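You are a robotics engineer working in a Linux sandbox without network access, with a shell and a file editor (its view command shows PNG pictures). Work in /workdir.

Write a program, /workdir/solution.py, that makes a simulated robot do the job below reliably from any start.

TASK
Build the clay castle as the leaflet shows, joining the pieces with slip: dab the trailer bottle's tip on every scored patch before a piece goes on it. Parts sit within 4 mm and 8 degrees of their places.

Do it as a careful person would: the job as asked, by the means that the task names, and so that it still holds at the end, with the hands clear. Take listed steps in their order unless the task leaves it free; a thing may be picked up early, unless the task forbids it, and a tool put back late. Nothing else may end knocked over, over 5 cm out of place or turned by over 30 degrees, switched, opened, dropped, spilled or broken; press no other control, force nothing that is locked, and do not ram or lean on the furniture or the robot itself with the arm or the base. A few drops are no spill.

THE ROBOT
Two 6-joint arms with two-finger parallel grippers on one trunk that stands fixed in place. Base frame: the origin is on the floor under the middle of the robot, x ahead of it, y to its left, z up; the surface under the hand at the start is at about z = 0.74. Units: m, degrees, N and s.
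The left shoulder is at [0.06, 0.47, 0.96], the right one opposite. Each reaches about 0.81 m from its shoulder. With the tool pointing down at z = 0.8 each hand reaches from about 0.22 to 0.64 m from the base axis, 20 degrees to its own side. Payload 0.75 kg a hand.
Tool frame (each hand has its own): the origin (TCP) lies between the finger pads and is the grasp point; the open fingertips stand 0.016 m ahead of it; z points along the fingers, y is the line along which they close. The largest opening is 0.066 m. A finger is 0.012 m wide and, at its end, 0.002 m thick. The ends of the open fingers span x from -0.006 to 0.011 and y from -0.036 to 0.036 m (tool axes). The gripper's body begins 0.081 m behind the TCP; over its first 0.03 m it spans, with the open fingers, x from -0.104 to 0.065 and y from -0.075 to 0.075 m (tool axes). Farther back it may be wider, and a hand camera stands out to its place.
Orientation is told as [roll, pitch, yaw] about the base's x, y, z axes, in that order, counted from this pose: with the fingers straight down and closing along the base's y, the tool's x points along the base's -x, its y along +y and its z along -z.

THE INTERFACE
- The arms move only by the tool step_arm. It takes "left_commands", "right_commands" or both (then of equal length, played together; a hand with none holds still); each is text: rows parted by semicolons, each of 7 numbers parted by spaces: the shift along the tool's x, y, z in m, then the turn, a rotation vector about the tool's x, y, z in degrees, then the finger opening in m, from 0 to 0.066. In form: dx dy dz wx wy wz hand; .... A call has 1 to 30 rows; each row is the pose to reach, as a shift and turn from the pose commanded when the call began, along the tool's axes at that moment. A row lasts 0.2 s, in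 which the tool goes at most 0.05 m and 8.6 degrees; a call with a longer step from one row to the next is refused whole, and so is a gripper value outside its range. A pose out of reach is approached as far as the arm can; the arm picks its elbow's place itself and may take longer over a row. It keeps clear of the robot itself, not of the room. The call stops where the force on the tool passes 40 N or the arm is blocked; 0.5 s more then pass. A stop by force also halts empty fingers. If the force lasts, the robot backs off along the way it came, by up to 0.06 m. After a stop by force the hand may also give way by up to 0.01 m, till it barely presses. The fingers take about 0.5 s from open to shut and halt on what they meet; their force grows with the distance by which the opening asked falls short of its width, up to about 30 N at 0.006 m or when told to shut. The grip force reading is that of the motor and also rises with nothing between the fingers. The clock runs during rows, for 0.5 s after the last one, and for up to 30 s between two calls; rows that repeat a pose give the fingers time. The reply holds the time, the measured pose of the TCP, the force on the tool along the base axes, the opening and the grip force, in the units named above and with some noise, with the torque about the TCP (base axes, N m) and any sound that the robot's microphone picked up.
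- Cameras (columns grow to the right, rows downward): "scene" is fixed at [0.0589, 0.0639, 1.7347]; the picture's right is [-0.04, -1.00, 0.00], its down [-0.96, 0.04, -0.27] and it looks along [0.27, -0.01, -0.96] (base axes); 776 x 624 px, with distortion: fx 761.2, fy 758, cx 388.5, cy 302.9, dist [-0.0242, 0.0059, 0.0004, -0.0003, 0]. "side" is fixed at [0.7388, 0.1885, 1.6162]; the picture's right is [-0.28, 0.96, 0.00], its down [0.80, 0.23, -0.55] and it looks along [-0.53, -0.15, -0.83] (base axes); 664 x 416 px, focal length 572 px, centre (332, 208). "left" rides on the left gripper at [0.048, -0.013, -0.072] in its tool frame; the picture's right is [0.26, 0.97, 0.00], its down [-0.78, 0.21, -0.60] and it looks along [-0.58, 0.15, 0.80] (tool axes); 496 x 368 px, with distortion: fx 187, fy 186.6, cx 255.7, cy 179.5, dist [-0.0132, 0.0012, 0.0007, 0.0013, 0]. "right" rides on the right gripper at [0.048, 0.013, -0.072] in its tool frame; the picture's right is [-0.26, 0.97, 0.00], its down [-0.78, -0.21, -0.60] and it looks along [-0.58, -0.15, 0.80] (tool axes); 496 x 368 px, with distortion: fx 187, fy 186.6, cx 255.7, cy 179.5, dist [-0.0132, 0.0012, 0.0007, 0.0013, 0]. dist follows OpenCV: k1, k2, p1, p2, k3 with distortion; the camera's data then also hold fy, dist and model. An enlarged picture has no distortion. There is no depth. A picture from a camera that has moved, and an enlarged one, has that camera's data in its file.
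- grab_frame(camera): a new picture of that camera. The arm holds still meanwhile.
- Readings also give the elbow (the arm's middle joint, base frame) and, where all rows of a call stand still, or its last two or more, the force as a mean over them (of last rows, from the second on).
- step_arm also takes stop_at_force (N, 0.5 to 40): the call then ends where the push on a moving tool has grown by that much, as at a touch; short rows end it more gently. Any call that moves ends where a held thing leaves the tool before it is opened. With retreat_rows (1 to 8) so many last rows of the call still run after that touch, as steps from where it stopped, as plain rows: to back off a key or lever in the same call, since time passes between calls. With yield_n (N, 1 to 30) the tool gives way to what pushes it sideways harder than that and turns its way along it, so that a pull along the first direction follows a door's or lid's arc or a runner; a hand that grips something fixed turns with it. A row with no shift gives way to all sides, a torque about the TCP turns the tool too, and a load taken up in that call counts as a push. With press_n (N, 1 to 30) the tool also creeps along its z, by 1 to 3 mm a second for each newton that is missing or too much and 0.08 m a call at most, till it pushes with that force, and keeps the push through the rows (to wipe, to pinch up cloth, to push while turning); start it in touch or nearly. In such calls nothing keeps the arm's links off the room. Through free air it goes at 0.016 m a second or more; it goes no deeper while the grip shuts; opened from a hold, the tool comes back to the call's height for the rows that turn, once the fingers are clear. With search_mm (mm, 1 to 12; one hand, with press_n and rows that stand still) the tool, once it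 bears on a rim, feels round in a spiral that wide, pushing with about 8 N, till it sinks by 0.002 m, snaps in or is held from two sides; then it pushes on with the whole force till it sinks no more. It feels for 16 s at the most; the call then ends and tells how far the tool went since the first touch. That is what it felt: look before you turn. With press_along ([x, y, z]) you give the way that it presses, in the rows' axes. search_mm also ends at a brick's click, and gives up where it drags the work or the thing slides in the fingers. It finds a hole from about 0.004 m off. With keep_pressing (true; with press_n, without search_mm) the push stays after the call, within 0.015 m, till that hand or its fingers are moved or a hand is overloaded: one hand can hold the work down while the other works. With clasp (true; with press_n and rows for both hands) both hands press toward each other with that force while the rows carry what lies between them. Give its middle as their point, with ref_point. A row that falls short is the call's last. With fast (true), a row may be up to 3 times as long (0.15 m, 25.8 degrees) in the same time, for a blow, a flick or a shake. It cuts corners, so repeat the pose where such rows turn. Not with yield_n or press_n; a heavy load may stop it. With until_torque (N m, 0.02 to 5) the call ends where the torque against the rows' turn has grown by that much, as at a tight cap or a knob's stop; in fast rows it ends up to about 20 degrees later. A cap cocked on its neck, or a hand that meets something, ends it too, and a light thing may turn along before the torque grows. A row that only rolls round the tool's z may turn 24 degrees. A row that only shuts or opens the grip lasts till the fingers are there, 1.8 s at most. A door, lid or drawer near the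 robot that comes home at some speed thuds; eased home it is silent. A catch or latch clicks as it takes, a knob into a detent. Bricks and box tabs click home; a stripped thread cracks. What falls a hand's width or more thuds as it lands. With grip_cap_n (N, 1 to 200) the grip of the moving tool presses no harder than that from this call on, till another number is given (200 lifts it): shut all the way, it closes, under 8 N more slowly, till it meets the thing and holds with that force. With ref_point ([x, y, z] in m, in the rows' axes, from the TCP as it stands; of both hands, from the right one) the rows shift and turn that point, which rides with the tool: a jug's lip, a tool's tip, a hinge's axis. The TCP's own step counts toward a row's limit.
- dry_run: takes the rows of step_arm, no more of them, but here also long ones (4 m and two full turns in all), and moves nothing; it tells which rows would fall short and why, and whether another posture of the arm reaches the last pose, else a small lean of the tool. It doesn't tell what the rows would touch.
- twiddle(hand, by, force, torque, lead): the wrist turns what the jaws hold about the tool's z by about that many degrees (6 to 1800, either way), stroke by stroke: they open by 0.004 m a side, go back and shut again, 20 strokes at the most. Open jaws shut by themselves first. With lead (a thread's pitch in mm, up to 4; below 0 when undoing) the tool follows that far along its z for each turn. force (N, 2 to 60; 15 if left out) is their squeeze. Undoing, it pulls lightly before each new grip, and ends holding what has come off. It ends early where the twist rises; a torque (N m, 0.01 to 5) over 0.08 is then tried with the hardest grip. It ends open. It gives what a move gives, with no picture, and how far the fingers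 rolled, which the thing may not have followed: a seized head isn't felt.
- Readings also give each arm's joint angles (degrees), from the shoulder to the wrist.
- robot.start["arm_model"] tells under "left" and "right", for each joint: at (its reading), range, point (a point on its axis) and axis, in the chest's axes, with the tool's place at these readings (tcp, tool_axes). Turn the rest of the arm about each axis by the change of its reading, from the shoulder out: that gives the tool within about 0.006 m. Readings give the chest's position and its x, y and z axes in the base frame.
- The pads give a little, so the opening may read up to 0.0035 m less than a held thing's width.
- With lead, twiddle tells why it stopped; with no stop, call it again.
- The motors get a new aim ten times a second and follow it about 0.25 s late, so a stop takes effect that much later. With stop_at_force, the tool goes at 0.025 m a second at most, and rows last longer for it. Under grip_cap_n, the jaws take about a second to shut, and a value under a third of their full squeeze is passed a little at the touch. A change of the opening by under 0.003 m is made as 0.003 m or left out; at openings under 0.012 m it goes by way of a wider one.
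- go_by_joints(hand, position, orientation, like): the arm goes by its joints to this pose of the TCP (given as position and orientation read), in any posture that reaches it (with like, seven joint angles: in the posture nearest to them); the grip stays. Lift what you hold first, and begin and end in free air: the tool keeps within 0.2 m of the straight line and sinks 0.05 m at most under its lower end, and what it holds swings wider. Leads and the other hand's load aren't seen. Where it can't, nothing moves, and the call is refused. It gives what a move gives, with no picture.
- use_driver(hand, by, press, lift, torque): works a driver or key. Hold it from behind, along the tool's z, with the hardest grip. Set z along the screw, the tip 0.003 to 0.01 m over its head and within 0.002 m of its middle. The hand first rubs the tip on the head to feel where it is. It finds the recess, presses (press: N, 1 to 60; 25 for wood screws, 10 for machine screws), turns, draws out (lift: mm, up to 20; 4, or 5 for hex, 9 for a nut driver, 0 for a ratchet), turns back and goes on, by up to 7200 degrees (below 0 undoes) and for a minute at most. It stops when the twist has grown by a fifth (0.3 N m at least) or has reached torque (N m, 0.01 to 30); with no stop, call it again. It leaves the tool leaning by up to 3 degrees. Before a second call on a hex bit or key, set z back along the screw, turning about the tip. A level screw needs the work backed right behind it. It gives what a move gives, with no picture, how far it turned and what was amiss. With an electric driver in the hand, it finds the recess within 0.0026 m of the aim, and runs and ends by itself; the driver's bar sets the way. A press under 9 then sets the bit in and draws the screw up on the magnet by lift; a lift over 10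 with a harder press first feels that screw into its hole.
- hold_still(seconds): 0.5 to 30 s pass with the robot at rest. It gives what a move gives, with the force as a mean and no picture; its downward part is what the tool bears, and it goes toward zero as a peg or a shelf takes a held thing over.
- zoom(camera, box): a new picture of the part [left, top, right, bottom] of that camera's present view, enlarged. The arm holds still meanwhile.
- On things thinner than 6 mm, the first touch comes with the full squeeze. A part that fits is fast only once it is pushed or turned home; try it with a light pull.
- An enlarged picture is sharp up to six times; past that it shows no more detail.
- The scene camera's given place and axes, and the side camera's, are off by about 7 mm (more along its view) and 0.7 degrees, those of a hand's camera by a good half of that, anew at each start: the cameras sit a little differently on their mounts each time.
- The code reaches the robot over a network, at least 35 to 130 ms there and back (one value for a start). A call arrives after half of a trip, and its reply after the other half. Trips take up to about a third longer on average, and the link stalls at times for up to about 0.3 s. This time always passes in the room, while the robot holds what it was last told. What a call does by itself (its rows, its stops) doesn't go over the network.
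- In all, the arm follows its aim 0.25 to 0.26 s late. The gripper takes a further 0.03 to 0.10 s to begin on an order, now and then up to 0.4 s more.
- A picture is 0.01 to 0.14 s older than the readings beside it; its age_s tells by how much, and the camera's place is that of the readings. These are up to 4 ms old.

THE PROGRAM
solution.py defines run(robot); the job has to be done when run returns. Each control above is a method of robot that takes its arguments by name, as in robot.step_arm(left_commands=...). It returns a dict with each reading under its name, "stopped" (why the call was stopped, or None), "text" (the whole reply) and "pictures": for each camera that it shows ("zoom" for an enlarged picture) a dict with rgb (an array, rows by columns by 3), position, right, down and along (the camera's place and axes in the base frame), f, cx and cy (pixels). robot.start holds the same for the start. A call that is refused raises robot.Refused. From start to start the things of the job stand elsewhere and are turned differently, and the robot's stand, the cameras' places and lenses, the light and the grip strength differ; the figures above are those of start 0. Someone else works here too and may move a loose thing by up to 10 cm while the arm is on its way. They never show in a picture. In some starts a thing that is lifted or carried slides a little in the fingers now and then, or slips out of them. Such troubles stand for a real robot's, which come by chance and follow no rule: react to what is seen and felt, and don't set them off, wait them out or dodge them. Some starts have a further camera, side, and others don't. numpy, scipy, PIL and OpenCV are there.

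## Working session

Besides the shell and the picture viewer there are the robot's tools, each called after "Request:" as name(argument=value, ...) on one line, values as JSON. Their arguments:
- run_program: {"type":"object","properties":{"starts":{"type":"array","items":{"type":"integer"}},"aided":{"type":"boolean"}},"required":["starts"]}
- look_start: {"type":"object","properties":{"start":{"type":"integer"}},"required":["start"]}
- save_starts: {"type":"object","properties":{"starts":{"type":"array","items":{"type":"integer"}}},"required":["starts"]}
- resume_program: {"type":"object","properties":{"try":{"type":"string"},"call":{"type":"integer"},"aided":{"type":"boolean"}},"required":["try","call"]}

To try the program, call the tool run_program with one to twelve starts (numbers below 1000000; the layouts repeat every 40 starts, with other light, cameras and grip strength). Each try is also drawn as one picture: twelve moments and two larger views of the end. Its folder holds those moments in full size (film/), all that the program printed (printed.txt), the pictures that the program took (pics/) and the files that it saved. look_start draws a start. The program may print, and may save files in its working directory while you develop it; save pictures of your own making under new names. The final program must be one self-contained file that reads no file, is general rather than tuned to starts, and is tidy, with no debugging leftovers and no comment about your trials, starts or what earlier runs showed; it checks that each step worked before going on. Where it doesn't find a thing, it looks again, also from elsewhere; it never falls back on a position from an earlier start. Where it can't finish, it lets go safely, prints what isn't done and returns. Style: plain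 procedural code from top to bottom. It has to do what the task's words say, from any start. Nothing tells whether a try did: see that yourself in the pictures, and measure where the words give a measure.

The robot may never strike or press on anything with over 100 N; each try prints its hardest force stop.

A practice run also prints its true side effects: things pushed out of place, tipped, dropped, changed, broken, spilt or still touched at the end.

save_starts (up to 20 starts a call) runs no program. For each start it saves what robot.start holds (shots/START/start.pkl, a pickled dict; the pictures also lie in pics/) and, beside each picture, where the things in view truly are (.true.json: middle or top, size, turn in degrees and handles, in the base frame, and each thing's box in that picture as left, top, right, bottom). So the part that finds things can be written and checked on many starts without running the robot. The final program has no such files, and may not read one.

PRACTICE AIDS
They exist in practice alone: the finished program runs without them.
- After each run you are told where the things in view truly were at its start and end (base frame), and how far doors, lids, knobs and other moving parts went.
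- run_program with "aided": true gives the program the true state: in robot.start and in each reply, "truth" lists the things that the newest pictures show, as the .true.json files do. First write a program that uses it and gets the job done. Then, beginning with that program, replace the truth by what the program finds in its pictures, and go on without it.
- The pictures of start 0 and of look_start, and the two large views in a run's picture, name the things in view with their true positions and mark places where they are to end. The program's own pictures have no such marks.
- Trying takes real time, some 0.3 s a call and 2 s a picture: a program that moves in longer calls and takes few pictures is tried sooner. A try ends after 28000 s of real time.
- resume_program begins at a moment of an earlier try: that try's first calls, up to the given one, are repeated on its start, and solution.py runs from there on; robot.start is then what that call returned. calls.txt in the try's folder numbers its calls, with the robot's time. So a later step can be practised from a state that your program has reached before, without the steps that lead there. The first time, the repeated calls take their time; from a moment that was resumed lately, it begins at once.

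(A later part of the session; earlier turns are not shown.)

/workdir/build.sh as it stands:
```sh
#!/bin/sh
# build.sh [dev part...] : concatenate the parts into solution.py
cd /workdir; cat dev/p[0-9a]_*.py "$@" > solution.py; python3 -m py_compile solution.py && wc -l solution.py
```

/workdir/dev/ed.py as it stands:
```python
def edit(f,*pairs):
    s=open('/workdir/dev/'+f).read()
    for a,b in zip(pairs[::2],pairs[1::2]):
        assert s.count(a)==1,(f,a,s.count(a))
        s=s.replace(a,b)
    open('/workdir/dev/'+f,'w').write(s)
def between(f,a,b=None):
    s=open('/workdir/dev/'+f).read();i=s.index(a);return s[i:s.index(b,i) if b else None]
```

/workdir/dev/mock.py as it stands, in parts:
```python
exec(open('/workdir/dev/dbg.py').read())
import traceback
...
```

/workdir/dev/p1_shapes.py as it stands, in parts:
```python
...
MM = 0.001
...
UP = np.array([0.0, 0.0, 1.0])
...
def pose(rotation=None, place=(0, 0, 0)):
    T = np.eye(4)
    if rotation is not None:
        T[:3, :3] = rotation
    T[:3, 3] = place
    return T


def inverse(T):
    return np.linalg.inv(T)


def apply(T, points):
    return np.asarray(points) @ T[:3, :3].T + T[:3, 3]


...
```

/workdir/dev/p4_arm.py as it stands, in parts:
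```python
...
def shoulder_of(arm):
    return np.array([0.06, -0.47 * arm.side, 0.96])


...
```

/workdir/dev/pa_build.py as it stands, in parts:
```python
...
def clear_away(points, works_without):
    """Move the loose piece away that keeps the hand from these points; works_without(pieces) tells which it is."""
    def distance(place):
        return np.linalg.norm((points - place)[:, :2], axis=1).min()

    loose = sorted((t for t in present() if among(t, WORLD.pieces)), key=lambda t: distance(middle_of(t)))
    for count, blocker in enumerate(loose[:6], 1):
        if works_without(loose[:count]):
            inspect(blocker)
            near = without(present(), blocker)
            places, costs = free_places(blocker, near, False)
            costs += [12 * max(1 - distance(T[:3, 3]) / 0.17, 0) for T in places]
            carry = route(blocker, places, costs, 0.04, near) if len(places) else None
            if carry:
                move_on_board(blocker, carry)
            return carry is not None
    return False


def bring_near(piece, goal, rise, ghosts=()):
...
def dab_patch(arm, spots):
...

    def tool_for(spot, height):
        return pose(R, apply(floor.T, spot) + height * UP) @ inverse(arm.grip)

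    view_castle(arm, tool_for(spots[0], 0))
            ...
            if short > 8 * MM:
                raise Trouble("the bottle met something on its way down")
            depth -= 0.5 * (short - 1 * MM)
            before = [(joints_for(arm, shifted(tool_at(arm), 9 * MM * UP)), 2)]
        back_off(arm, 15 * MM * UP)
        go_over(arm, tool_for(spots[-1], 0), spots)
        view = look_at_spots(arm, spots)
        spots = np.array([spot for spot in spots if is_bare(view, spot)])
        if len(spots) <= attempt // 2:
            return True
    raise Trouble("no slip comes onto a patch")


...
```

Request:
resume_program(try="033_start66", call=83, aided=true)

```text
start 66: the program ran to its end; ended at 288 s after 72 calls; force stops 0; side effects: slip trailer is still touched; picture: runs/035_start66/film.png
truly, at the start (base frame, m): castle floor middle [0.468, -0.12, 0.753], turned -90.0 degrees; gate wall middle [0.423, 0.07, 0.776], turned -90.0 degrees; window wall middle [0.495, 0.055, 0.776], turned -90.0 degrees; short wall middle [0.411, 0.145, 0.776], turned -52.0 degrees; round tower middle [0.357, 0.106, 0.783], turned -17.0 degrees; cone roof middle [0.32, -0.244, 0.769], turned 139.0 degrees; short wall middle [0.459, 0.036, 0.776], turned -44.0 degrees; round tower middle [0.379, 0.267, 0.757], turned -177.0 degrees; cone roof middle [0.338, -0.386, 0.769], turned -15.0 degrees; battlement roof middle [0.411, -0.287, 0.758], turned -2.0 degrees; square turret middle [0.307, -0.026, 0.762], turned -122.0 degrees; pyramid spire middle [0.31, -0.122, 0.765], turned -102.0 degrees; slip trailer bottle middle [0.445, -0.405, 0.829], turned -90.0 degrees; clay pieces board middle [0.415, -0.12, 0.744], turned -90.0 degrees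; trailer stand middle [0.445, -0.405, 0.786], turned -90.0 degrees; wire scoring tool middle [0.573, 0.159, 0.746], turned -86.0 degrees
truly, at the end (base frame, m): castle floor middle [0.469, -0.12, 0.753], turned -90.0 degrees; gate wall middle [0.423, 0.07, 0.776], turned -90.0 degrees; window wall middle [0.376, -0.03, 0.776], turned -90.0 degrees; short wall middle [0.387, 0.048, 0.776], turned -105.0 degrees; round tower middle [0.357, 0.106, 0.783], turned -17.0 degrees; short wall middle [0.335, 0.041, 0.776], turned -120.0 degrees; round tower middle [0.379, 0.267, 0.757], turned -177.0 degrees; cone roof middle [0.338, -0.386, 0.769], turned -15.0 degrees; battlement roof middle [0.411, -0.287, 0.758], turned -2.0 degrees; square turret middle [0.307, -0.026, 0.762], turned -122.0 degrees; pyramid spire middle [0.31, -0.122, 0.765], turned -102.0 degrees; slip trailer bottle middle [0.478, -0.199, 0.852], turned -1.0 degrees; clay pieces board middle [0.415, -0.12, 0.744], turned -90.0 degrees; castle leaflet middle [0.672, -0.14, 0.873], turned -90.0 degrees; trailer stand middle [0.445, -0.405, 0.786], turned -90.0 degrees; slip jar middle [0.829, -0.217, 0.806], turned -92.0 degrees
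```

```bash
cd /workdir; export OMP_NUM_THREADS=1; grep -c BARE runs/035_start66/log.txt; grep "touch miss" runs/035_start66/log.txt | cut -c30-100 | head -24; python3 dev/dropstat.py 35_66 33_66 33_44 33_48 33_49 33_57 33_64
```

```text
0
h miss [ 0.3 -0.2 0.5][ 0.1 0.2 -0.3] F [-0.3, -1.7, 2.5]
h miss [0.2 0.6 0.6][ 0.2 0. -0.2] F [1.6, 1.1, 3.6]
h miss [0.2 0.1 1.1][ 0.  0.1 -0.2] F [-0.8, -2.2, 2.6]
h miss [-0.2 -0.5 1. ][-0.2 0.1 -0.3] F [-2.4, -3.1, 2.3]
h miss [-0.3 -0.  1.1][-0.1 -0.1 -0.3] F [0.2, 0.2, 3.8]
ch miss [1. 0.3 0.8][ 0.2 -0.1 -0.2] F [1.4, 1.2, 2.4]
ch miss [ 0.3 -0.7 0.8][-0.  0.3 -0.1] F [-2.6, -3.1, 1.9]
ch miss [ 1.4 -0.3 0.8][ 0. -0.2 -0.3] F [-2.8, -3.9, 1.7]
ch miss [-0.6 0.9 1.1][ 0.2 -0.1 -0.1] F [1.5, 1.2, 3.1]
ch miss [-0.8 1.5 0.9][ 0.3 0. -0.2] F [0.4, 0.5, 2.2]
ch miss [0.3 0.7 0.9][ 0.2 -0.5 -0.1] F [3.0, 1.4, 5.3]
uch miss [-0.6 0.2 1. ][-0. -0.1 0.1] F [0.7, 0.0, 3.0]
uch miss [0.3 0.1 0.9][ 0.3 -0. -0.1] F [0.4, 0.9, 2.5]
uch miss [ 0.1 -0.6 1.1][-0. -0.2 -0.1] F [-0.7, -0.4, 3.6]
uch miss [0.5 0.3 0.9][ 0.1 0. -0.1] F [1.0, 0.4, 2.8]
uch miss [-0.6 -0.2 0.9][ 0.2 -0.1 -0. ] F [1.4, -0.6, 2.5]
uch miss [-0.3 -0.  1.1][0. 0.1 0. ] F [0.0, -1.3, 2.5]
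uch miss [-0.2 -1.  0.7][-0.3 -0.1 -0. ] F [-5.5, -6.1, 2.2]
uch miss [ 0.4 -0.8 0.9][-0.2 -0. -0.3] F [-3.3, -4.1, 1.5]
uch miss [-1.2 -0.  0.8][-0.1 -0.  0. ] F [-1.2, -2.2, 2.3]
uch miss [-0.1 1.  1.3][-0.1 -0.2 0.3] F [0.6, -0.3, 0.8]
uch miss [-0.7 0.4 1.4][-0.1 -0.  0. ] F [0.5, 0.8, 1.5]
uch miss [-0.7 0.8 0.9][-0.1 -0.1 0.1] F [-0.1, -0.2, 2.0]
035_start66 16 world mean [-1.5  1.8] sd [1.1 0.9] max 4.5
033_start66 34 world mean [-1.9  2.5] sd [1.9 1.9] max 6.4
033_start44 21 world mean [-1.4 -0.1] sd [3.6 1.6] max 6.4
033_start48 39 world mean [-1.5  0.9] sd [1.5 1.2] max 6.5
033_start49 51 world mean [-2.4  2. ] sd [1.9 2. ] max 6.3
033_start57 20 world mean [-1.6  0.6] sd [2.6 1.6] max 5.7
033_start64 38 world mean [-0.8  0. ] sd [4.  1.5] max 5.7
```

View /tmp/a.png

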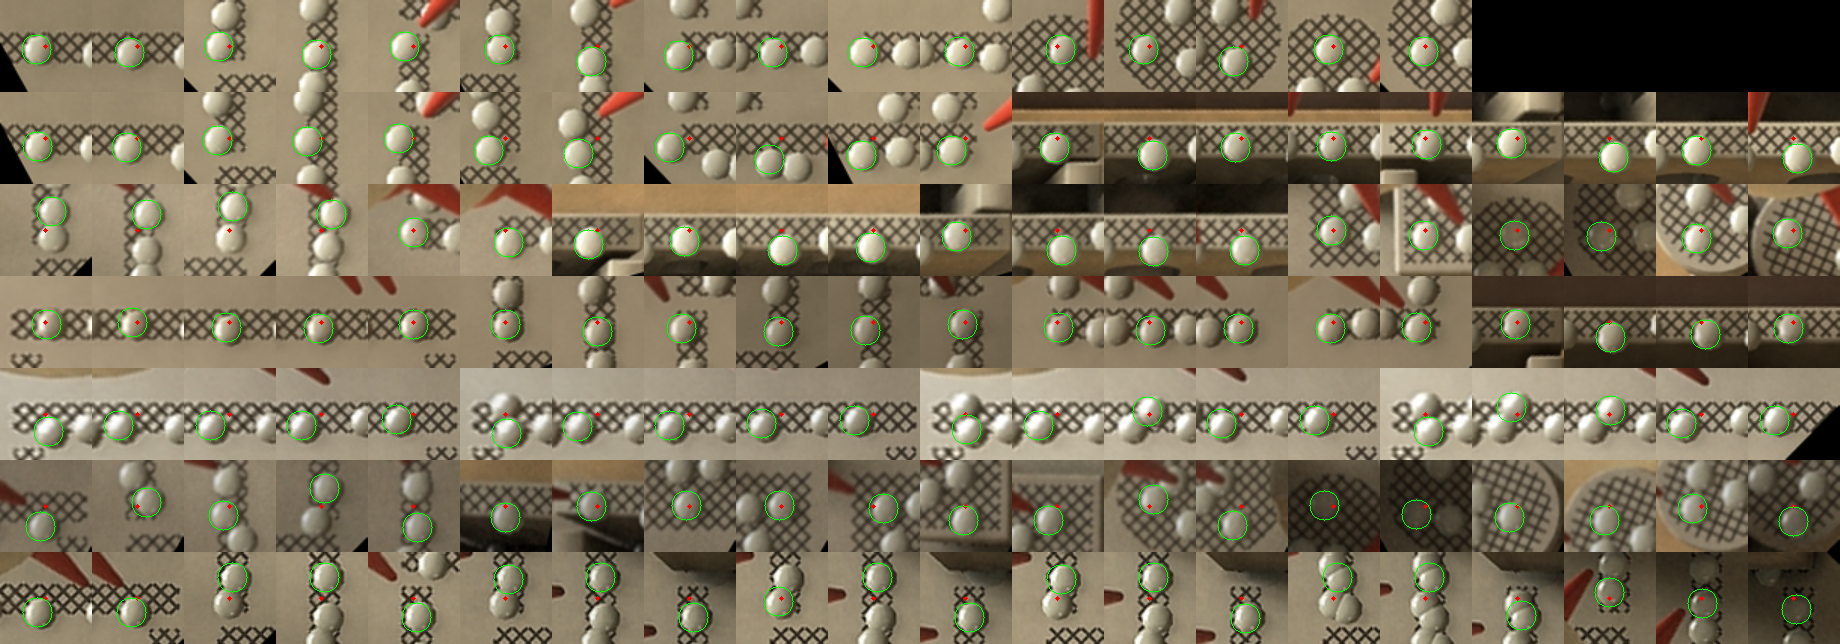

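```bash
cd /workdir; export OMP_NUM_THREADS=1; python3 - <<'EOF'
import sys; sys.path.insert(0,'/workdir/dev')
from ed import *
edit('pa_build.py','''    def tool_for(spot, height):
        return pose(R, apply(floor.T, spot) + height * UP) @ inverse(arm.grip)
''','''    # A drop leaves the tip just before it touches, while the arm still swings a little about its waist.
    swing = 3 * MM * arm.side * np.cross(UP, floor.T[:3, 3] - shoulder_of(arm))
    spare = len(spots) // 3

    def tool_for(spot, height):
        return pose(R, apply(floor.T, spot) - swing + height * UP) @ inverse(arm.grip)
''','''        if len(spots) <= attempt // 2:''','''        if len(spots) <= spare * (attempt > 0):''','''        return False

    # A drop''','''        return False
    # A drop''')
EOF
./build.sh dev/z_debug.py; cat dev/dbg.py | head -8; time python3 dev/mock.py 2>&1 | grep -v "^   " | cut -c1-150
```

```text
2634 solution.py
import sys,os,glob,pickle,json,time
sys.path.insert(0,'/workdir');sys.path.insert(0,'/workdir/dev')
for _f in sorted(glob.glob('/workdir/dev/p[0-9a]_*.py')): exec(compile(open(_f).read(),_f,'exec'))
from mont import mont
from data import load
np.set_printoptions(precision=3,suppress=True,linewidth=200)
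NAMES={'castle floor':'floor','gate wall':'gate wall','window wall':'window wall','short wall':'short wall','round tower':'tower','cone roof':'cone','battlement roof':'roof','square turret':'turret','pyramid spire':'spire','slip trailer bottle':'bottle','trailer stand':'stand','clay pieces board':'board'}
def truth_bodies(ts,all=False):
Still running in the background as job /tmp/bash_jobs.1000/b67544307fcf (pid 7882).
```

```bash
tail -n +10 /tmp/bash_jobs.1000/b67544307fcf/stdout | sort -k2 -n | cut -c1-120; cat /tmp/bash_jobs.1000/b67544307fcf/stderr
```

```text
32 'no grasp takes the tower to its place'
808 s: the right hand has no free way
== 0: 897s looks 124 age 164 cpu 28 route 1.3s cost 8.9 hits set()
== 1: 924s looks 130 age 166 cpu 26 route 0.5s cost 6.6 hits {'floor/bottle'}
== 2: 884s looks 126 age 166 cpu 31 route 0.6s cost 3.3 hits set()
== 3: 868s looks 124 age 166 cpu 30 route 0.4s cost 3.9 hits set()
== 4: 915s looks 134 age 160 cpu 35 route 1.7s cost 10.2 hits {'floor/bottle'}
== 5: 863s looks 124 age 163 cpu 29 route 0.6s cost 3.2 hits set()
== 6: 942s looks 129 age 181 cpu 27 route 1.0s cost 4.1 hits {'floor/bottle'}
== 7: 884s looks 124 age 173 cpu 27 route 0.7s cost 3.1 hits {'floor/bottle'}
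== 8: 1032s looks 137 age 183 cpu 28 route 1.4s cost 7.4 hits {'floor/bottle'}
== 9: 961s looks 132 age 182 cpu 26 route 1.3s cost 9.9 hits {'floor/bottle'}
== 10: 975s looks 136 age 170 cpu 28 route 0.6s cost 7.1 hits {'floor/bottle'}
== 11: 920s looks 126 age 172 cpu 30 route 0.4s cost 4.4 hits set()
== 12: 924s looks 126 age 162 cpu 31 route 2.1s cost 6.2 hits {'floor/bottle'}
== 13: 900s looks 124 age 183 cpu 31 route 0.6s cost 3.9 hits set()
== 14: 946s looks 130 age 177 cpu 28 route 1.6s cost 6.1 hits {'floor/bottle'}
== 15: 911s looks 124 age 180 cpu 27 route 1.7s cost 3.9 hits {'floor/bottle'}
== 16: 895s looks 129 age 158 cpu 37 route 1.2s cost 8.7 hits set()
== 17: 924s looks 126 age 178 cpu 30 route 1.3s cost 5.8 hits {'floor/bottle'}
== 18: 925s looks 124 age 178 cpu 29 route 2.3s cost 3.7 hits {'floor/bottle'}
== 19: 1065s looks 145 age 171 cpu 35 route 0.7s cost 20.2 hits {'floor/bottle'}
== 20: 904s looks 129 age 167 cpu 33 route 0.5s cost 6.8 hits {'floor/bottle'}
== 21: 941s looks 127 age 176 cpu 27 route 1.5s cost 4.0 hits {'floor/bottle'}
== 22: 951s looks 132 age 167 cpu 32 route 1.0s cost 12.4 hits set()
== 23: 925s looks 127 age 174 cpu 32 route 1.2s cost 5.6 hits set()
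== 24: 997s looks 134 age 177 cpu 26 route 1.5s cost 6.2 hits {'floor/bottle'}
== 25: 890s looks 121 age 179 cpu 23 route 1.3s cost 3.6 hits {'floor/bottle'}
== 26: 949s looks 135 age 159 cpu 30 route 0.6s cost 5.6 hits set()
== 27: 960s looks 131 age 165 cpu 28 route 2.0s cost 8.2 hits {'floor/bottle'}
== 28: 954s looks 131 age 171 cpu 28 route 1.0s cost 12.1 hits {'floor/bottle'}
== 29: 984s looks 132 age 178 cpu 26 route 0.6s cost 6.4 hits {'floor/bottle'}
== 30: 940s looks 131 age 168 cpu 33 route 1.5s cost 22.7 hits set()
== 31: 914s looks 126 age 179 cpu 27 route 1.6s cost 5.6 hits {'floor/bottle'}
== 32: 626s looks 86 age 181 cpu 24 route 3.4s cost 28.7 hits {'floor/bottle'}
== 33: 898s looks 124 age 174 cpu 27 route 1.7s cost 3.1 hits {'floor/bottle'}
== 34: 957s looks 127 age 181 cpu 24 route 1.7s cost 6.1 hits {'floor/bottle'}
== 35: 972s looks 137 age 158 cpu 35 route 1.6s cost 16.7 hits set()
== 36: 906s looks 124 age 179 cpu 24 route 0.8s cost 3.1 hits {'floor/bottle'}
== 37: 914s looks 124 age 182 cpu 24 route 1.8s cost 3.6 hits {'floor/bottle'}
== 38: 891s looks 126 age 162 cpu 29 route 0.6s cost 6.3 hits set()
== 39: 875s looks 121 age 180 cpu 24 route 0.8s cost 4.4 hits {'floor/bottle'}

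real	9m42.576s
user	18m59.897s
sys	0m0.970s
```

Request:
run_program(starts=[60,67,68,69,70,71,75,78,85,65,99,84], aided=true)

```text
start 60: the program did not end by itself; ended at 11 s after 10 calls; force stops 0; side effects: none; picture: runs/036_start60/film.png
truly, at the start (base frame, m): castle floor middle [0.445, -0.156, 0.753], turned 92.0 degrees; gate wall middle [0.423, 0.07, 0.776], turned -90.0 degrees; window wall middle [0.495, 0.055, 0.776], turned -90.0 degrees; short wall middle [0.322, 0.112, 0.776], turned 14.0 degrees; round tower middle [0.573, 0.205, 0.768], turned 102.0 degrees; cone roof middle [0.33, -0.251, 0.769], turned -20.0 degrees; short wall middle [0.304, 0.15, 0.776], turned -122.0 degrees; round tower middle [0.373, 0.197, 0.783], turned 121.0 degrees; cone roof middle [0.309, -0.413, 0.769], turned -99.0 degrees; battlement roof middle [0.461, -0.319, 0.758], turned -12.0 degrees; square turret middle [0.348, 0.03, 0.762], turned 155.0 degrees; pyramid spire middle [0.304, -0.168, 0.765], turned -18.0 degrees; slip trailer bottle middle [0.445, -0.405, 0.829], turned -90.0 degrees; clay pieces board middle [0.415, -0.12, 0.744], turned -90.0 degrees; trailer stand middle [0.445, -0.405, 0.786], turned -90.0 degrees; wire scoring tool middle [0.568, 0.159, 0.746], turned -86.0 degrees
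truly, at the end (base frame, m): castle floor middle [0.445, -0.156, 0.753], turned 92.0 degrees; gate wall middle [0.423, 0.07, 0.776], turned -90.0 degrees; window wall middle [0.495, 0.055, 0.776], turned -90.0 degrees; short wall middle [0.322, 0.112, 0.776], turned 14.0 degrees; round tower middle [0.573, 0.205, 0.768], turned 102.0 degrees; cone roof middle [0.33, -0.251, 0.769], turned -20.0 degrees; short wall middle [0.304, 0.15, 0.776], turned -122.0 degrees; round tower middle [0.373, 0.197, 0.783], turned 121.0 degrees; cone roof middle [0.309, -0.413, 0.769], turned -99.0 degrees; battlement roof middle [0.461, -0.319, 0.758], turned -12.0 degrees; square turret middle [0.348, 0.03, 0.762], turned 155.0 degrees; pyramid spire middle [0.304, -0.168, 0.765], turned -18.0 degrees; slip trailer bottle middle [0.445, -0.405, 0.829], turned -90.0 degrees; trailer stand middle [0.445, -0.405, 0.786], turned -90.0 degrees; black engobe brush middle [0.568, 0.6, 0.746], turned -88.0 degrees; slip brush middle [0.568, 0.37, 0.746], turned -93.0 degrees

start 67: the program ran to its end; ended at 969 s after 507 calls; force stops 0; side effects: castle tower0 on the floor; picture: runs/036_start67/film.png
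truly, at the start (base frame, m): castle floor middle [0.468, 0.03, 0.753], turned -90.0 degrees; gate wall middle [0.423, 0.22, 0.776], turned -90.0 degrees; window wall middle [0.495, 0.205, 0.776], turned -90.0 degrees; short wall middle [0.303, 0.163, 0.776], turned 167.0 degrees; round tower middle [0.313, 0.259, 0.783], turned 137.0 degrees; cone roof middle [0.369, -0.277, 0.769], turned -70.0 degrees; short wall middle [0.393, -0.028, 0.776], turned 110.0 degrees; round tower middle [0.568, 0.237, 0.758], turned -88.0 degrees; cone roof middle [0.365, 0.072, 0.769], turned -162.0 degrees; battlement roof middle [0.44, -0.14, 0.758], turned -19.0 degrees; square turret middle [0.364, 0.389, 0.754], turned -12.0 degrees; pyramid spire middle [0.478, 0.288, 0.765], turned 161.0 degrees; slip trailer bottle middle [0.445, -0.255, 0.829], turned -90.0 degrees; trailer stand middle [0.445, -0.255, 0.786], turned -90.0 degrees; clay pieces board middle [0.415, 0.03, 0.744], turned -90.0 degrees; castle leaflet middle [0.672, 0.01, 0.873], turned -90.0 degrees
truly, at the end (base frame, m): castle floor middle [0.473, 0.031, 0.753], turned -89.0 degrees; gate wall middle [0.457, 0.031, 0.786], turned 91.0 degrees; window wall middle [0.503, 0.032, 0.786], turned -89.0 degrees; short wall middle [0.479, -0.005, 0.786], turned 2.0 degrees; round tower middle [-0.475, 0.226, 0.018], turned 96.0 degrees; cone roof middle [0.369, -0.277, 0.769], turned -70.0 degrees; short wall middle [0.478, 0.068, 0.786], turned -179.0 degrees; round tower middle [0.384, 0.189, 0.766], turned 120.0 degrees; cone roof middle [0.365, 0.072, 0.769], turned -162.0 degrees; battlement roof middle [0.477, 0.031, 0.823], turned 90.0 degrees; square turret middle [0.48, 0.032, 0.838], turned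 -179.0 degrees; pyramid spire middle [0.478, 0.288, 0.765], turned 161.0 degrees; castle leaflet middle [0.673, 0.007, 0.873], turned -90.0 degrees; clay pieces board middle [0.415, 0.03, 0.744], turned -90.0 degrees; right table drawer middle [0.508, 0.135, 0.633], slid to 0.0 (shut 0.0, open 0.32); wire scoring tool middle [0.551, 0.314, 0.746], turned -93.0 degrees
truly, parts that move: right table drawer slides from 0 (shut) to 320 (open) mm: 0 at the start, 0 to 0 on the way, 0 at the end
486 s: the right hand lost its hold
733 s: the left hand lost its hold
780 s: the tower is not where it seemed to lie
826 s: the tower is not where it seemed to lie
864 s: the tower is not where it seemed to lie
911 s: the tower is not where it seemed to lie
968 s: the tower is not where it seemed to lie

start 68: the program ran to its end; ended at 1040 s after 566 calls; force stops 0; side effects: scoring tool was pushed out of place; picture: runs/036_start68/film.png
truly, at the start (base frame, m): castle floor middle [0.419, -0.02, 0.753], turned -90.0 degrees; gate wall middle [0.373, 0.17, 0.776], turned -90.0 degrees; window wall middle [0.445, 0.155, 0.776], turned -90.0 degrees; short wall middle [0.268, -0.022, 0.776], turned -11.0 degrees; round tower middle [0.526, 0.287, 0.768], turned -120.0 degrees; cone roof middle [0.353, -0.166, 0.769], turned 66.0 degrees; short wall middle [0.359, 0.356, 0.744], turned -169.0 degrees; round tower middle [0.319, 0.178, 0.783], turned 108.0 degrees; cone roof middle [0.287, -0.23, 0.769], turned 86.0 degrees; battlement roof middle [0.46, -0.198, 0.758], turned 111.0 degrees; square turret middle [0.279, 0.1, 0.762], turned -56.0 degrees; pyramid spire middle [0.28, -0.071, 0.765], turned -157.0 degrees; slip trailer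 bottle middle [0.395, -0.305, 0.829], turned -90.0 degrees; clay pieces board middle [0.365, -0.02, 0.744], turned -90.0 degrees; trailer stand middle [0.395, -0.305, 0.786], turned -90.0 degrees; castle leaflet middle [0.622, -0.04, 0.873], turned -90.0 degrees
truly, at the end (base frame, m): castle floor middle [0.408, -0.021, 0.753], turned -89.0 degrees; gate wall middle [0.394, -0.022, 0.786], turned 91.0 degrees; window wall middle [0.437, -0.02, 0.786], turned -89.0 degrees; short wall middle [0.416, 0.014, 0.786], turned 0.0 degrees; round tower middle [0.415, 0.048, 0.794], turned -135.0 degrees; cone roof middle [0.416, 0.047, 0.85], turned 2.0 degrees; short wall middle [0.415, -0.056, 0.786], turned 0.0 degrees; round tower middle [0.416, -0.087, 0.793], turned 125.0 degrees; cone roof middle [0.416, -0.089, 0.849], turned 133.0 degrees; battlement roof middle [0.415, -0.022, 0.824], turned -90.0 degrees; square turret middle [0.415, -0.02, 0.838], turned -89.0 degrees; pyramid spire middle [0.415, -0.021, 0.869], turned -180.0 degrees; slip trailer bottle middle [0.394, -0.303, 0.829], turned -82.0 degrees; black engobe brush middle [0.518, 0.7, 0.746], turned -88.0 degrees; slip brush middle [0.515, 0.47, 0.746], turned -86.0 degrees; trailer stand middle [0.394, -0.304, 0.786], turned -90.0 degrees
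728 s: the spire is not where the right hand expected it

start 69: the program ran to its end; ended at 1130 s after 633 calls; force stops 0; side effects: none; picture: runs/036_start69/film.png
truly, at the start (base frame, m): castle floor middle [0.472, -0.054, 0.753], turned -89.0 degrees; gate wall middle [0.423, 0.135, 0.776], turned -89.0 degrees; window wall middle [0.495, 0.121, 0.776], turned -89.0 degrees; short wall middle [0.347, 0.266, 0.776], turned -136.0 degrees; round tower middle [0.573, 0.244, 0.768], turned -104.0 degrees; cone roof middle [0.333, -0.264, 0.769], turned -71.0 degrees; short wall middle [0.339, -0.072, 0.776], turned -69.0 degrees; round tower middle [0.413, 0.269, 0.783], turned 163.0 degrees; cone roof middle [0.347, -0.358, 0.769], turned 67.0 degrees; battlement roof middle [0.453, -0.218, 0.758], turned 150.0 degrees; square turret middle [0.481, 0.219, 0.762], turned -175.0 degrees; pyramid spire middle [0.337, -0.136, 0.765], turned -84.0 degrees; slip trailer bottle middle [0.453, -0.339, 0.829], turned -89.0 degrees; clay pieces board middle [0.418, -0.055, 0.744], turned -89.0 degrees; trailer stand middle [0.453, -0.339, 0.786], turned -89.0 degrees; wire scoring tool middle [0.565, 0.208, 0.746], turned -86.0 degrees
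truly, at the end (base frame, m): castle floor middle [0.469, -0.058, 0.753], turned -89.0 degrees; gate wall middle [0.452, -0.058, 0.786], turned -88.0 degrees; window wall middle [0.499, -0.058, 0.786], turned -89.0 degrees; short wall middle [0.473, -0.021, 0.787], turned -180.0 degrees; round tower middle [0.473, 0.01, 0.794], turned -123.0 degrees; cone roof middle [0.475, 0.009, 0.849], turned 153.0 degrees; short wall middle [0.477, -0.095, 0.786], turned 1.0 degrees; round tower middle [0.477, -0.126, 0.793], turned 178.0 degrees; cone roof middle [0.478, -0.127, 0.849], turned 25.0 degrees; battlement roof middle [0.474, -0.06, 0.824], turned -88.0 degrees; square turret middle [0.475, -0.058, 0.839], turned -179.0 degrees; pyramid spire middle [0.476, -0.058, 0.87], turned 1.0 degrees; slip trailer bottle middle [0.449, -0.34, 0.829], turned -90.0 degrees; trailer stand middle [0.447, -0.341, 0.786], turned -89.0 degrees; black engobe brush middle [0.568, 0.65, 0.746], turned -88.0 degrees; slip brush middle [0.568, 0.42, 0.746], turned -93.0 degrees
177 s: the floor is not where the right hand expected it
216 s: the window wall cannot be set down there as it is held

start 70: the program ran to its end; ended at 1156 s after 610 calls; force stops 0; side effects: none; picture: runs/036_start70/film.png
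truly, at the start (base frame, m): castle floor middle [0.369, -0.02, 0.753], turned -90.0 degrees; gate wall middle [0.323, 0.17, 0.776], turned -90.0 degrees; window wall middle [0.395, 0.155, 0.776], turned -90.0 degrees; short wall middle [0.44, 0.179, 0.767], turned 84.0 degrees; round tower middle [0.23, 0.266, 0.783], turned -152.0 degrees; cone roof middle [0.267, -0.227, 0.769], turned 39.0 degrees; short wall middle [0.464, 0.112, 0.77], turned -174.0 degrees; round tower middle [0.235, 0.086, 0.783], turned 139.0 degrees; cone roof middle [0.227, -0.308, 0.769], turned -110.0 degrees; battlement roof middle [0.375, -0.198, 0.758], turned -90.0 degrees; square turret middle [0.24, 0.181, 0.762], turned -161.0 degrees; pyramid spire middle [0.388, 0.251, 0.765], turned -14.0 degrees; slip trailer bottle middle [0.345, -0.305, 0.829], turned -90.0 degrees; clay pieces board middle [0.315, -0.02, 0.744], turned -90.0 degrees; castle leaflet middle [0.572, -0.04, 0.873], turned -90.0 degrees; trailer stand middle [0.345, -0.305, 0.786], turned -90.0 degrees
truly, at the end (base frame, m): castle floor middle [0.369, -0.021, 0.753], turned -89.0 degrees; gate wall middle [0.352, -0.021, 0.786], turned 91.0 degrees; window wall middle [0.398, -0.021, 0.786], turned 91.0 degrees; short wall middle [0.375, -0.057, 0.786], turned -179.0 degrees; round tower middle [0.376, -0.087, 0.793], turned 116.0 degrees; cone roof middle [0.376, 0.049, 0.849], turned -128.0 degrees; short wall middle [0.376, 0.017, 0.786], turned -179.0 degrees; round tower middle [0.374, 0.049, 0.794], turned 19.0 degrees; cone roof middle [0.376, -0.088, 0.849], turned 160.0 degrees; battlement roof middle [0.374, -0.021, 0.823], turned -89.0 degrees; square turret middle [0.376, -0.02, 0.838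], turned -90.0 degrees; pyramid spire middle [0.375, -0.02, 0.869], turned 0.0 degrees; black engobe brush middle [0.468, 0.7, 0.746], turned -88.0 degrees; slip trailer bottle middle [0.342, -0.308, 0.829], turned -93.0 degrees; slip brush middle [0.468, 0.47, 0.746], turned -93.0 degrees; trailer stand middle [0.344, -0.307, 0.786], turned -90.0 degrees
118 s: no grasp takes the short wall to its place
181 s: the short wall is not where it seemed to lie
244 s: the short wall is not where it seemed to lie
607 s: the roof is not where the right hand expected it

start 71: the program ran to its end; ended at 1280 s after 689 calls; force stops 0; side effects: none; picture: runs/036_start71/film.png
truly, at the start (base frame, m): castle floor middle [0.468, -0.02, 0.753], turned -90.0 degrees; gate wall middle [0.423, 0.17, 0.776], turned -90.0 degrees; window wall middle [0.495, 0.155, 0.776], turned -90.0 degrees; short wall middle [0.308, 0.005, 0.776], turned 131.0 degrees; round tower middle [0.332, 0.302, 0.783], turned -28.0 degrees; cone roof middle [0.318, -0.151, 0.769], turned 0.0 degrees; short wall middle [0.365, 0.081, 0.776], turned -136.0 degrees; round tower middle [0.513, 0.278, 0.783], turned -152.0 degrees; cone roof middle [0.338, -0.282, 0.769], turned 5.0 degrees; battlement roof middle [0.475, -0.198, 0.758], turned -90.0 degrees; square turret middle [0.554, 0.212, 0.759], turned -102.0 degrees; pyramid spire middle [0.329, -0.075, 0.765], turned 56.0 degrees; slip trailer bottle middle [0.445, -0.305, 0.829], turned -90.0 degrees; trailer stand middle [0.445, -0.305, 0.786], turned -90.0 degrees; clay pieces board middle [0.415, -0.02, 0.744], turned -90.0 degrees; castle leaflet middle [0.672, -0.04, 0.873], turned -90.0 degrees
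truly, at the end (base frame, m): castle floor middle [0.468, -0.019, 0.753], turned -90.0 degrees; gate wall middle [0.455, -0.02, 0.786], turned -89.0 degrees; window wall middle [0.5, -0.021, 0.786], turned 90.0 degrees; short wall middle [0.477, -0.056, 0.786], turned 1.0 degrees; round tower middle [0.474, -0.087, 0.793], turned -55.0 degrees; cone roof middle [0.476, 0.049, 0.849], turned -31.0 degrees; short wall middle [0.475, 0.019, 0.786], turned -179.0 degrees; round tower middle [0.475, 0.047, 0.794], turned 25.0 degrees; cone roof middle [0.476, -0.088, 0.849], turned 165.0 degrees; battlement roof middle [0.476, -0.02, 0.823], turned 90.0 degrees; square turret middle [0.476, -0.02, 0.838], turned 180.0 degrees; pyramid spire middle [0.476, -0.021, 0.869], turned 0.0 degrees; slip trailer bottle middle [0.438, -0.306, 0.829], turned -98.0 degrees; black engobe brush middle [0.568, 0.7, 0.746], turned -88.0 degrees; trailer stand middle [0.44, -0.307, 0.786], turned -88.0 degrees; slip brush middle [0.568, 0.47, 0.746], turned -93.0 degrees
truly, parts that move: right table drawer slides from 0 (shut) to 320 (open) mm: 0 at the start, 0 to 0 on the way, 0 at the end
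239 s: the window wall cannot be set down there as it is held
273 s: the left hand lost its hold

start 75: the program ran to its end; ended at 1254 s after 646 calls; force stops 0; side effects: none; picture: runs/036_start75/film.png
truly, at the start (base frame, m): castle floor middle [0.389, -0.159, 0.753], turned -92.0 degrees; gate wall middle [0.323, 0.02, 0.776], turned -90.0 degrees; window wall middle [0.395, 0.005, 0.776], turned -90.0 degrees; short wall middle [0.495, 0.075, 0.751], turned -94.0 degrees; round tower middle [0.233, -0.04, 0.783], turned 134.0 degrees; cone roof middle [0.275, -0.292, 0.769], turned 68.0 degrees; short wall middle [0.212, 0.203, 0.744], turned 42.0 degrees; round tower middle [0.412, 0.117, 0.783], turned 30.0 degrees; cone roof middle [0.287, -0.364, 0.769], turned -146.0 degrees; battlement roof middle [0.375, -0.348, 0.758], turned -90.0 degrees; square turret middle [0.361, -0.009, 0.762], turned -1.0 degrees; pyramid spire middle [0.217, -0.368, 0.765], turned 75.0 degrees; clay pieces board middle [0.315, -0.17, 0.744], turned -90.0 degrees; slip trailer bottle middle [0.345, -0.455, 0.829], turned -90.0 degrees; castle leaflet middle [0.572, -0.19, 0.873], turned -90.0 degrees; wire scoring tool middle [0.472, 0.111, 0.746], turned -85.0 degrees
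truly, at the end (base frame, m): castle floor middle [0.385, -0.161, 0.753], turned -93.0 degrees; gate wall middle [0.369, -0.16, 0.786], turned -93.0 degrees; window wall middle [0.415, -0.162, 0.786], turned -93.0 degrees; short wall middle [0.396, -0.125, 0.786], turned 177.0 degrees; round tower middle [0.395, -0.094, 0.794], turned -142.0 degrees; cone roof middle [0.396, -0.093, 0.85], turned 1.0 degrees; short wall middle [0.39, -0.198, 0.786], turned 177.0 degrees; round tower middle [0.388, -0.23, 0.793], turned 56.0 degrees; cone roof middle [0.388, -0.229, 0.849], turned -122.0 degrees; battlement roof middle [0.392, -0.161, 0.824], turned -94.0 degrees; square turret middle [0.391, -0.16, 0.838], turned -3.0 degrees; pyramid spire middle [0.392, -0.16, 0.869], turned -3.0 degrees; slip trailer bottle middle [0.344, -0.455, 0.829], turned -91.0 degrees; trailer stand middle [0.344, -0.455, 0.786], turned -90.0 degrees; black engobe brush middle [0.468, 0.55, 0.746], turned -88.0 degrees; slip brush middle [0.468, 0.32, 0.746], turned -93.0 degrees

start 78: the program ran to its end; ended at 1076 s after 569 calls; force stops 0; side effects: none; picture: runs/036_start78/film.png
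truly, at the start (base frame, m): castle floor middle [0.419, -0.12, 0.753], turned -90.0 degrees; gate wall middle [0.373, 0.07, 0.776], turned -90.0 degrees; window wall middle [0.445, 0.055, 0.776], turned -90.0 degrees; short wall middle [0.254, -0.078, 0.776], turned -13.0 degrees; round tower middle [0.456, 0.256, 0.758], turned -3.0 degrees; cone roof middle [0.356, -0.267, 0.769], turned 101.0 degrees; short wall middle [0.269, -0.132, 0.776], turned -33.0 degrees; round tower middle [0.464, 0.13, 0.783], turned -88.0 degrees; cone roof middle [0.263, -0.323, 0.769], turned 33.0 degrees; battlement roof middle [0.465, -0.283, 0.758], turned 173.0 degrees; square turret middle [0.308, 0.15, 0.762], turned 80.0 degrees; pyramid spire middle [0.308, -0.197, 0.765], turned 99.0 degrees; slip trailer bottle middle [0.395, -0.405, 0.829], turned -90.0 degrees; trailer stand middle [0.395, -0.405, 0.786], turned -90.0 degrees; clay pieces board middle [0.365, -0.12, 0.744], turned -90.0 degrees; wire scoring tool middle [0.523, 0.159, 0.746], turned -86.0 degrees
truly, at the end (base frame, m): castle floor middle [0.417, -0.123, 0.753], turned -89.0 degrees; gate wall middle [0.401, -0.123, 0.786], turned -88.0 degrees; window wall middle [0.446, -0.123, 0.786], turned -89.0 degrees; short wall middle [0.425, -0.159, 0.786], turned 1.0 degrees; round tower middle [0.425, -0.192, 0.793], turned 108.0 degrees; cone roof middle [0.421, -0.054, 0.85], turned 171.0 degrees; short wall middle [0.423, -0.086, 0.786], turned 0.0 degrees; round tower middle [0.422, -0.055, 0.794], turned 146.0 degrees; cone roof middle [0.424, -0.191, 0.849], turned -34.0 degrees; battlement roof middle [0.424, -0.123, 0.824], turned 91.0 degrees; square turret middle [0.424, -0.122, 0.839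], turned 92.0 degrees; pyramid spire middle [0.423, -0.122, 0.87], turned 92.0 degrees; slip trailer bottle middle [0.393, -0.407, 0.829], turned -81.0 degrees; trailer stand middle [0.393, -0.407, 0.786], turned -91.0 degrees; black engobe brush middle [0.518, 0.6, 0.746], turned -88.0 degrees; slip brush middle [0.518, 0.37, 0.746], turned -93.0 degrees
961 s: the right hand lost its hold

start 85: the program ran to its end; ended at 920 s after 530 calls; force stops 0; side effects: none; picture: runs/036_start85/film.png
truly, at the start (base frame, m): castle floor middle [0.438, -0.103, 0.753], turned 88.0 degrees; gate wall middle [0.373, 0.07, 0.776], turned -90.0 degrees; window wall middle [0.445, 0.055, 0.776], turned -90.0 degrees; short wall middle [0.307, -0.157, 0.776], turned -24.0 degrees; round tower middle [0.455, 0.2, 0.783], turned 38.0 degrees; cone roof middle [0.316, -0.207, 0.769], turned 92.0 degrees; short wall middle [0.279, -0.113, 0.776], turned 152.0 degrees; round tower middle [0.321, 0.202, 0.783], turned 31.0 degrees; cone roof middle [0.287, -0.374, 0.769], turned -73.0 degrees; battlement roof middle [0.449, -0.261, 0.758], turned -92.0 degrees; square turret middle [0.343, -0.105, 0.762], turned -178.0 degrees; pyramid spire middle [0.255, -0.028, 0.765], turned -173.0 degrees; clay pieces board middle [0.365, -0.12, 0.744], turned -90.0 degrees; slip trailer bottle middle [0.395, -0.405, 0.829], turned -90.0 degrees; trailer stand middle [0.395, -0.405, 0.786], turned -90.0 degrees; wire scoring tool middle [0.523, 0.159, 0.746], turned -86.0 degrees
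truly, at the end (base frame, m): castle floor middle [0.432, -0.109, 0.753], turned 88.0 degrees; gate wall middle [0.449, -0.109, 0.786], turned -91.0 degrees; window wall middle [0.404, -0.106, 0.786], turned -92.0 degrees; short wall middle [0.424, -0.145, 0.786], turned -2.0 degrees; round tower middle [0.424, -0.177, 0.793], turned 8.0 degrees; cone roof middle [0.424, -0.177, 0.849], turned 166.0 degrees; short wall middle [0.427, -0.072, 0.786], turned 176.0 degrees; round tower middle [0.427, -0.042, 0.794], turned -122.0 degrees; cone roof middle [0.427, -0.041, 0.849], turned 105.0 degrees; battlement roof middle [0.425, -0.11, 0.823], turned -92.0 degrees; square turret middle [0.425, -0.109, 0.838], turned 179.0 degrees; pyramid spire middle [0.426, -0.109, 0.869], turned 178.0 degrees; slip trailer bottle middle [0.394, -0.406, 0.829], turned -90.0 degrees; trailer stand middle [0.394, -0.405, 0.786], turned -90.0 degrees; black engobe brush middle [0.518, 0.6, 0.746], turned -88.0 degrees; slip brush middle [0.518, 0.37, 0.746], turned -93.0 degrees
truly, parts that move: right table drawer slides from 0 (shut) to 320 (open) mm: 0 at the start, 0 to 0 on the way, 0 at the end

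start 65: the program ran to its end; ended at 655 s after 340 calls; force stops 0; side effects: none; picture: runs/036_start65/film.png
truly, at the start (base frame, m): castle floor middle [0.493, -0.026, 0.753], turned 100.0 degrees; gate wall middle [0.423, 0.17, 0.776], turned -90.0 degrees; window wall middle [0.495, 0.155, 0.776], turned -90.0 degrees; short wall middle [0.383, 0.04, 0.776], turned 78.0 degrees; round tower middle [0.494, 0.245, 0.783], turned -56.0 degrees; cone roof middle [0.385, -0.155, 0.769], turned -120.0 degrees; short wall middle [0.308, -0.014, 0.776], turned 132.0 degrees; round tower middle [0.333, 0.058, 0.783], turned 97.0 degrees; cone roof middle [0.312, -0.192, 0.769], turned 82.0 degrees; battlement roof middle [0.475, -0.198, 0.758], turned -90.0 degrees; square turret middle [0.323, 0.155, 0.762], turned -5.0 degrees; pyramid spire middle [0.38, 0.14, 0.765], turned 157.0 degrees; clay pieces board middle [0.415, -0.02, 0.744], turned -90.0 degrees; slip trailer bottle middle [0.445, -0.305, 0.829], turned -90.0 degrees; trailer stand middle [0.445, -0.305, 0.786], turned -90.0 degrees; wire scoring tool middle [0.573, 0.259, 0.746], turned -86.0 degrees
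truly, at the end (base frame, m): castle floor middle [0.492, -0.026, 0.753], turned 100.0 degrees; gate wall middle [0.504, 0.014, 0.786], turned 10.0 degrees; window wall middle [0.462, -0.031, 0.786], turned -79.0 degrees; short wall middle [0.491, -0.063, 0.786], turned 9.0 degrees; round tower middle [0.494, 0.245, 0.783], turned -56.0 degrees; cone roof middle [0.385, -0.155, 0.769], turned -120.0 degrees; short wall middle [0.308, -0.014, 0.776], turned 132.0 degrees; round tower middle [0.333, 0.058, 0.783], turned 97.0 degrees; cone roof middle [0.312, -0.192, 0.769], turned 82.0 degrees; battlement roof middle [0.475, -0.198, 0.758], turned -90.0 degrees; square turret middle [0.323, 0.155, 0.762], turned -6.0 degrees; pyramid spire middle [0.38, 0.14, 0.765], turned 157.0 degrees; wire scoring tool middle [0.573, 0.259, 0.746], turned -86.0 degrees; wooden spoon middle [0.612, 0.4, 0.747], turned -89.0 degrees; slip brush middle [0.568, 0.47, 0.746], turned -93.0 degrees; large clay slab middle [0.728, 0.305, 0.756], turned -85.0 degrees
95 s: the spire is not where it seemed to lie
151 s: the gate wall is not where it seemed to lie
248 s: the spire is not where it seemed to lie
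310 s: the spire is not where it seemed to lie
367 s: the gate wall is not where it seemed to lie
392 s: the gate wall seems to have moved
655 s: the gate wall is not where the left hand expected it

start 99: the program ran to its end; ended at 349 s after 181 calls; force stops 0; side effects: none; picture: runs/036_start99/film.png
truly, at the start (base frame, m): castle floor middle [0.517, -0.136, 0.753], turned -93.0 degrees; gate wall middle [0.473, 0.07, 0.776], turned -90.0 degrees; window wall middle [0.545, 0.055, 0.776], turned -90.0 degrees; short wall middle [0.609, -0.001, 0.769], turned -178.0 degrees; round tower middle [0.412, 0.101, 0.783], turned -37.0 degrees; cone roof middle [0.409, -0.342, 0.769], turned 107.0 degrees; short wall middle [0.35, 0.013, 0.776], turned -98.0 degrees; round tower middle [0.615, 0.19, 0.768], turned -26.0 degrees; cone roof middle [0.36, -0.409, 0.769], turned -105.0 degrees; battlement roof middle [0.509, -0.305, 0.758], turned -90.0 degrees; square turret middle [0.364, 0.237, 0.754], turned 164.0 degrees; pyramid spire middle [0.381, -0.094, 0.765], turned -155.0 degrees; slip trailer bottle middle [0.495, -0.405, 0.829], turned -90.0 degrees; clay pieces board middle [0.465, -0.12, 0.744], turned -90.0 degrees; trailer stand middle [0.495, -0.405, 0.786], turned -90.0 degrees; castle leaflet middle [0.722, -0.14, 0.873], turned -90.0 degrees
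truly, at the end (base frame, m): castle floor middle [0.517, -0.136, 0.753], turned -93.0 degrees; gate wall middle [0.473, 0.07, 0.776], turned -90.0 degrees; window wall middle [0.426, -0.051, 0.776], turned -75.0 degrees; short wall middle [0.609, -0.001, 0.769], turned -178.0 degrees; round tower middle [0.412, 0.101, 0.783], turned -37.0 degrees; cone roof middle [0.409, -0.342, 0.769], turned 107.0 degrees; short wall middle [0.35, 0.013, 0.776], turned -98.0 degrees; round tower middle [0.615, 0.19, 0.768], turned -26.0 degrees; cone roof middle [0.36, -0.409, 0.769], turned -105.0 degrees; battlement roof middle [0.509, -0.305, 0.758], turned -90.0 degrees; square turret middle [0.364, 0.237, 0.754], turned 164.0 degrees; pyramid spire middle [0.381, -0.094, 0.765], turned -155.0 degrees; wire scoring tool middle [0.625, 0.159, 0.746], turned -86.0 degrees; castle leaflet middle [0.722, -0.14, 0.873], turned -90.0 degrees; clay pieces board middle [0.465, -0.12, 0.744], turned -90.0 degrees; large clay slab middle [0.778, 0.205, 0.756], turned -85.0 degrees
truly, parts that move: right table drawer slides from 0 (shut) to 320 (open) mm: 0 at the start, 0 to 0 on the way, 0 at the end
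140 s: no grasp takes the short wall to its place
177 s: no grasp takes the short wall to its place
212 s: no grasp takes the short wall to its place
246 s: no grasp takes the short wall to its place
280 s: no grasp takes the short wall to its place
315 s: no grasp takes the short wall to its place
349 s: no grasp takes the short wall to its place

start 84: the program ran to its end; ended at 1143 s after 634 calls; force stops 0; side effects: none; picture: runs/036_start84/film.png
truly, at the start (base frame, m): castle floor middle [0.417, -0.135, 0.753], turned -90.0 degrees; gate wall middle [0.372, 0.055, 0.776], turned -90.0 degrees; window wall middle [0.444, 0.039, 0.776], turned -90.0 degrees; short wall middle [0.358, 0.238, 0.744], turned 145.0 degrees; round tower middle [0.476, 0.165, 0.783], turned 74.0 degrees; cone roof middle [0.278, -0.224, 0.769], turned 72.0 degrees; short wall middle [0.342, -0.187, 0.776], turned -148.0 degrees; round tower middle [0.248, -0.006, 0.783], turned 64.0 degrees; cone roof middle [0.268, -0.302, 0.769], turned -65.0 degrees; battlement roof middle [0.395, -0.304, 0.758], turned 178.0 degrees; square turret middle [0.507, -0.343, 0.754], turned 99.0 degrees; pyramid spire middle [0.315, -0.426, 0.765], turned 134.0 degrees; slip trailer bottle middle [0.393, -0.42, 0.829], turned -90.0 degrees; trailer stand middle [0.393, -0.42, 0.786], turned -90.0 degrees; clay pieces board middle [0.364, -0.135, 0.744], turned -90.0 degrees; wire scoring tool middle [0.523, 0.159, 0.746], turned -86.0 degrees
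truly, at the end (base frame, m): castle floor middle [0.412, -0.139, 0.753], turned -91.0 degrees; gate wall middle [0.397, -0.138, 0.786], turned -91.0 degrees; window wall middle [0.442, -0.14, 0.786], turned -91.0 degrees; short wall middle [0.418, -0.176, 0.786], turned 178.0 degrees; round tower middle [0.418, -0.206, 0.793], turned 28.0 degrees; cone roof middle [0.42, -0.07, 0.849], turned 145.0 degrees; short wall middle [0.421, -0.101, 0.786], turned 180.0 degrees; round tower middle [0.421, -0.07, 0.794], turned -162.0 degrees; cone roof middle [0.418, -0.207, 0.849], turned -142.0 degrees; battlement roof middle [0.419, -0.14, 0.823], turned -91.0 degrees; square turret middle [0.419, -0.137, 0.838], turned -92.0 degrees; pyramid spire middle [0.419, -0.138, 0.869], turned 179.0 degrees; slip trailer bottle middle [0.388, -0.422, 0.829], turned -87.0 degrees; trailer stand middle [0.389, -0.422, 0.786], turned -91.0 degrees; black engobe brush middle [0.518, 0.6, 0.746], turned -88.0 degrees; slip brush middle [0.518, 0.37, 0.746], turned -93.0 degrees
532 s: the fingers did not close on the turret
580 s: the fingers did not get around the turret
```

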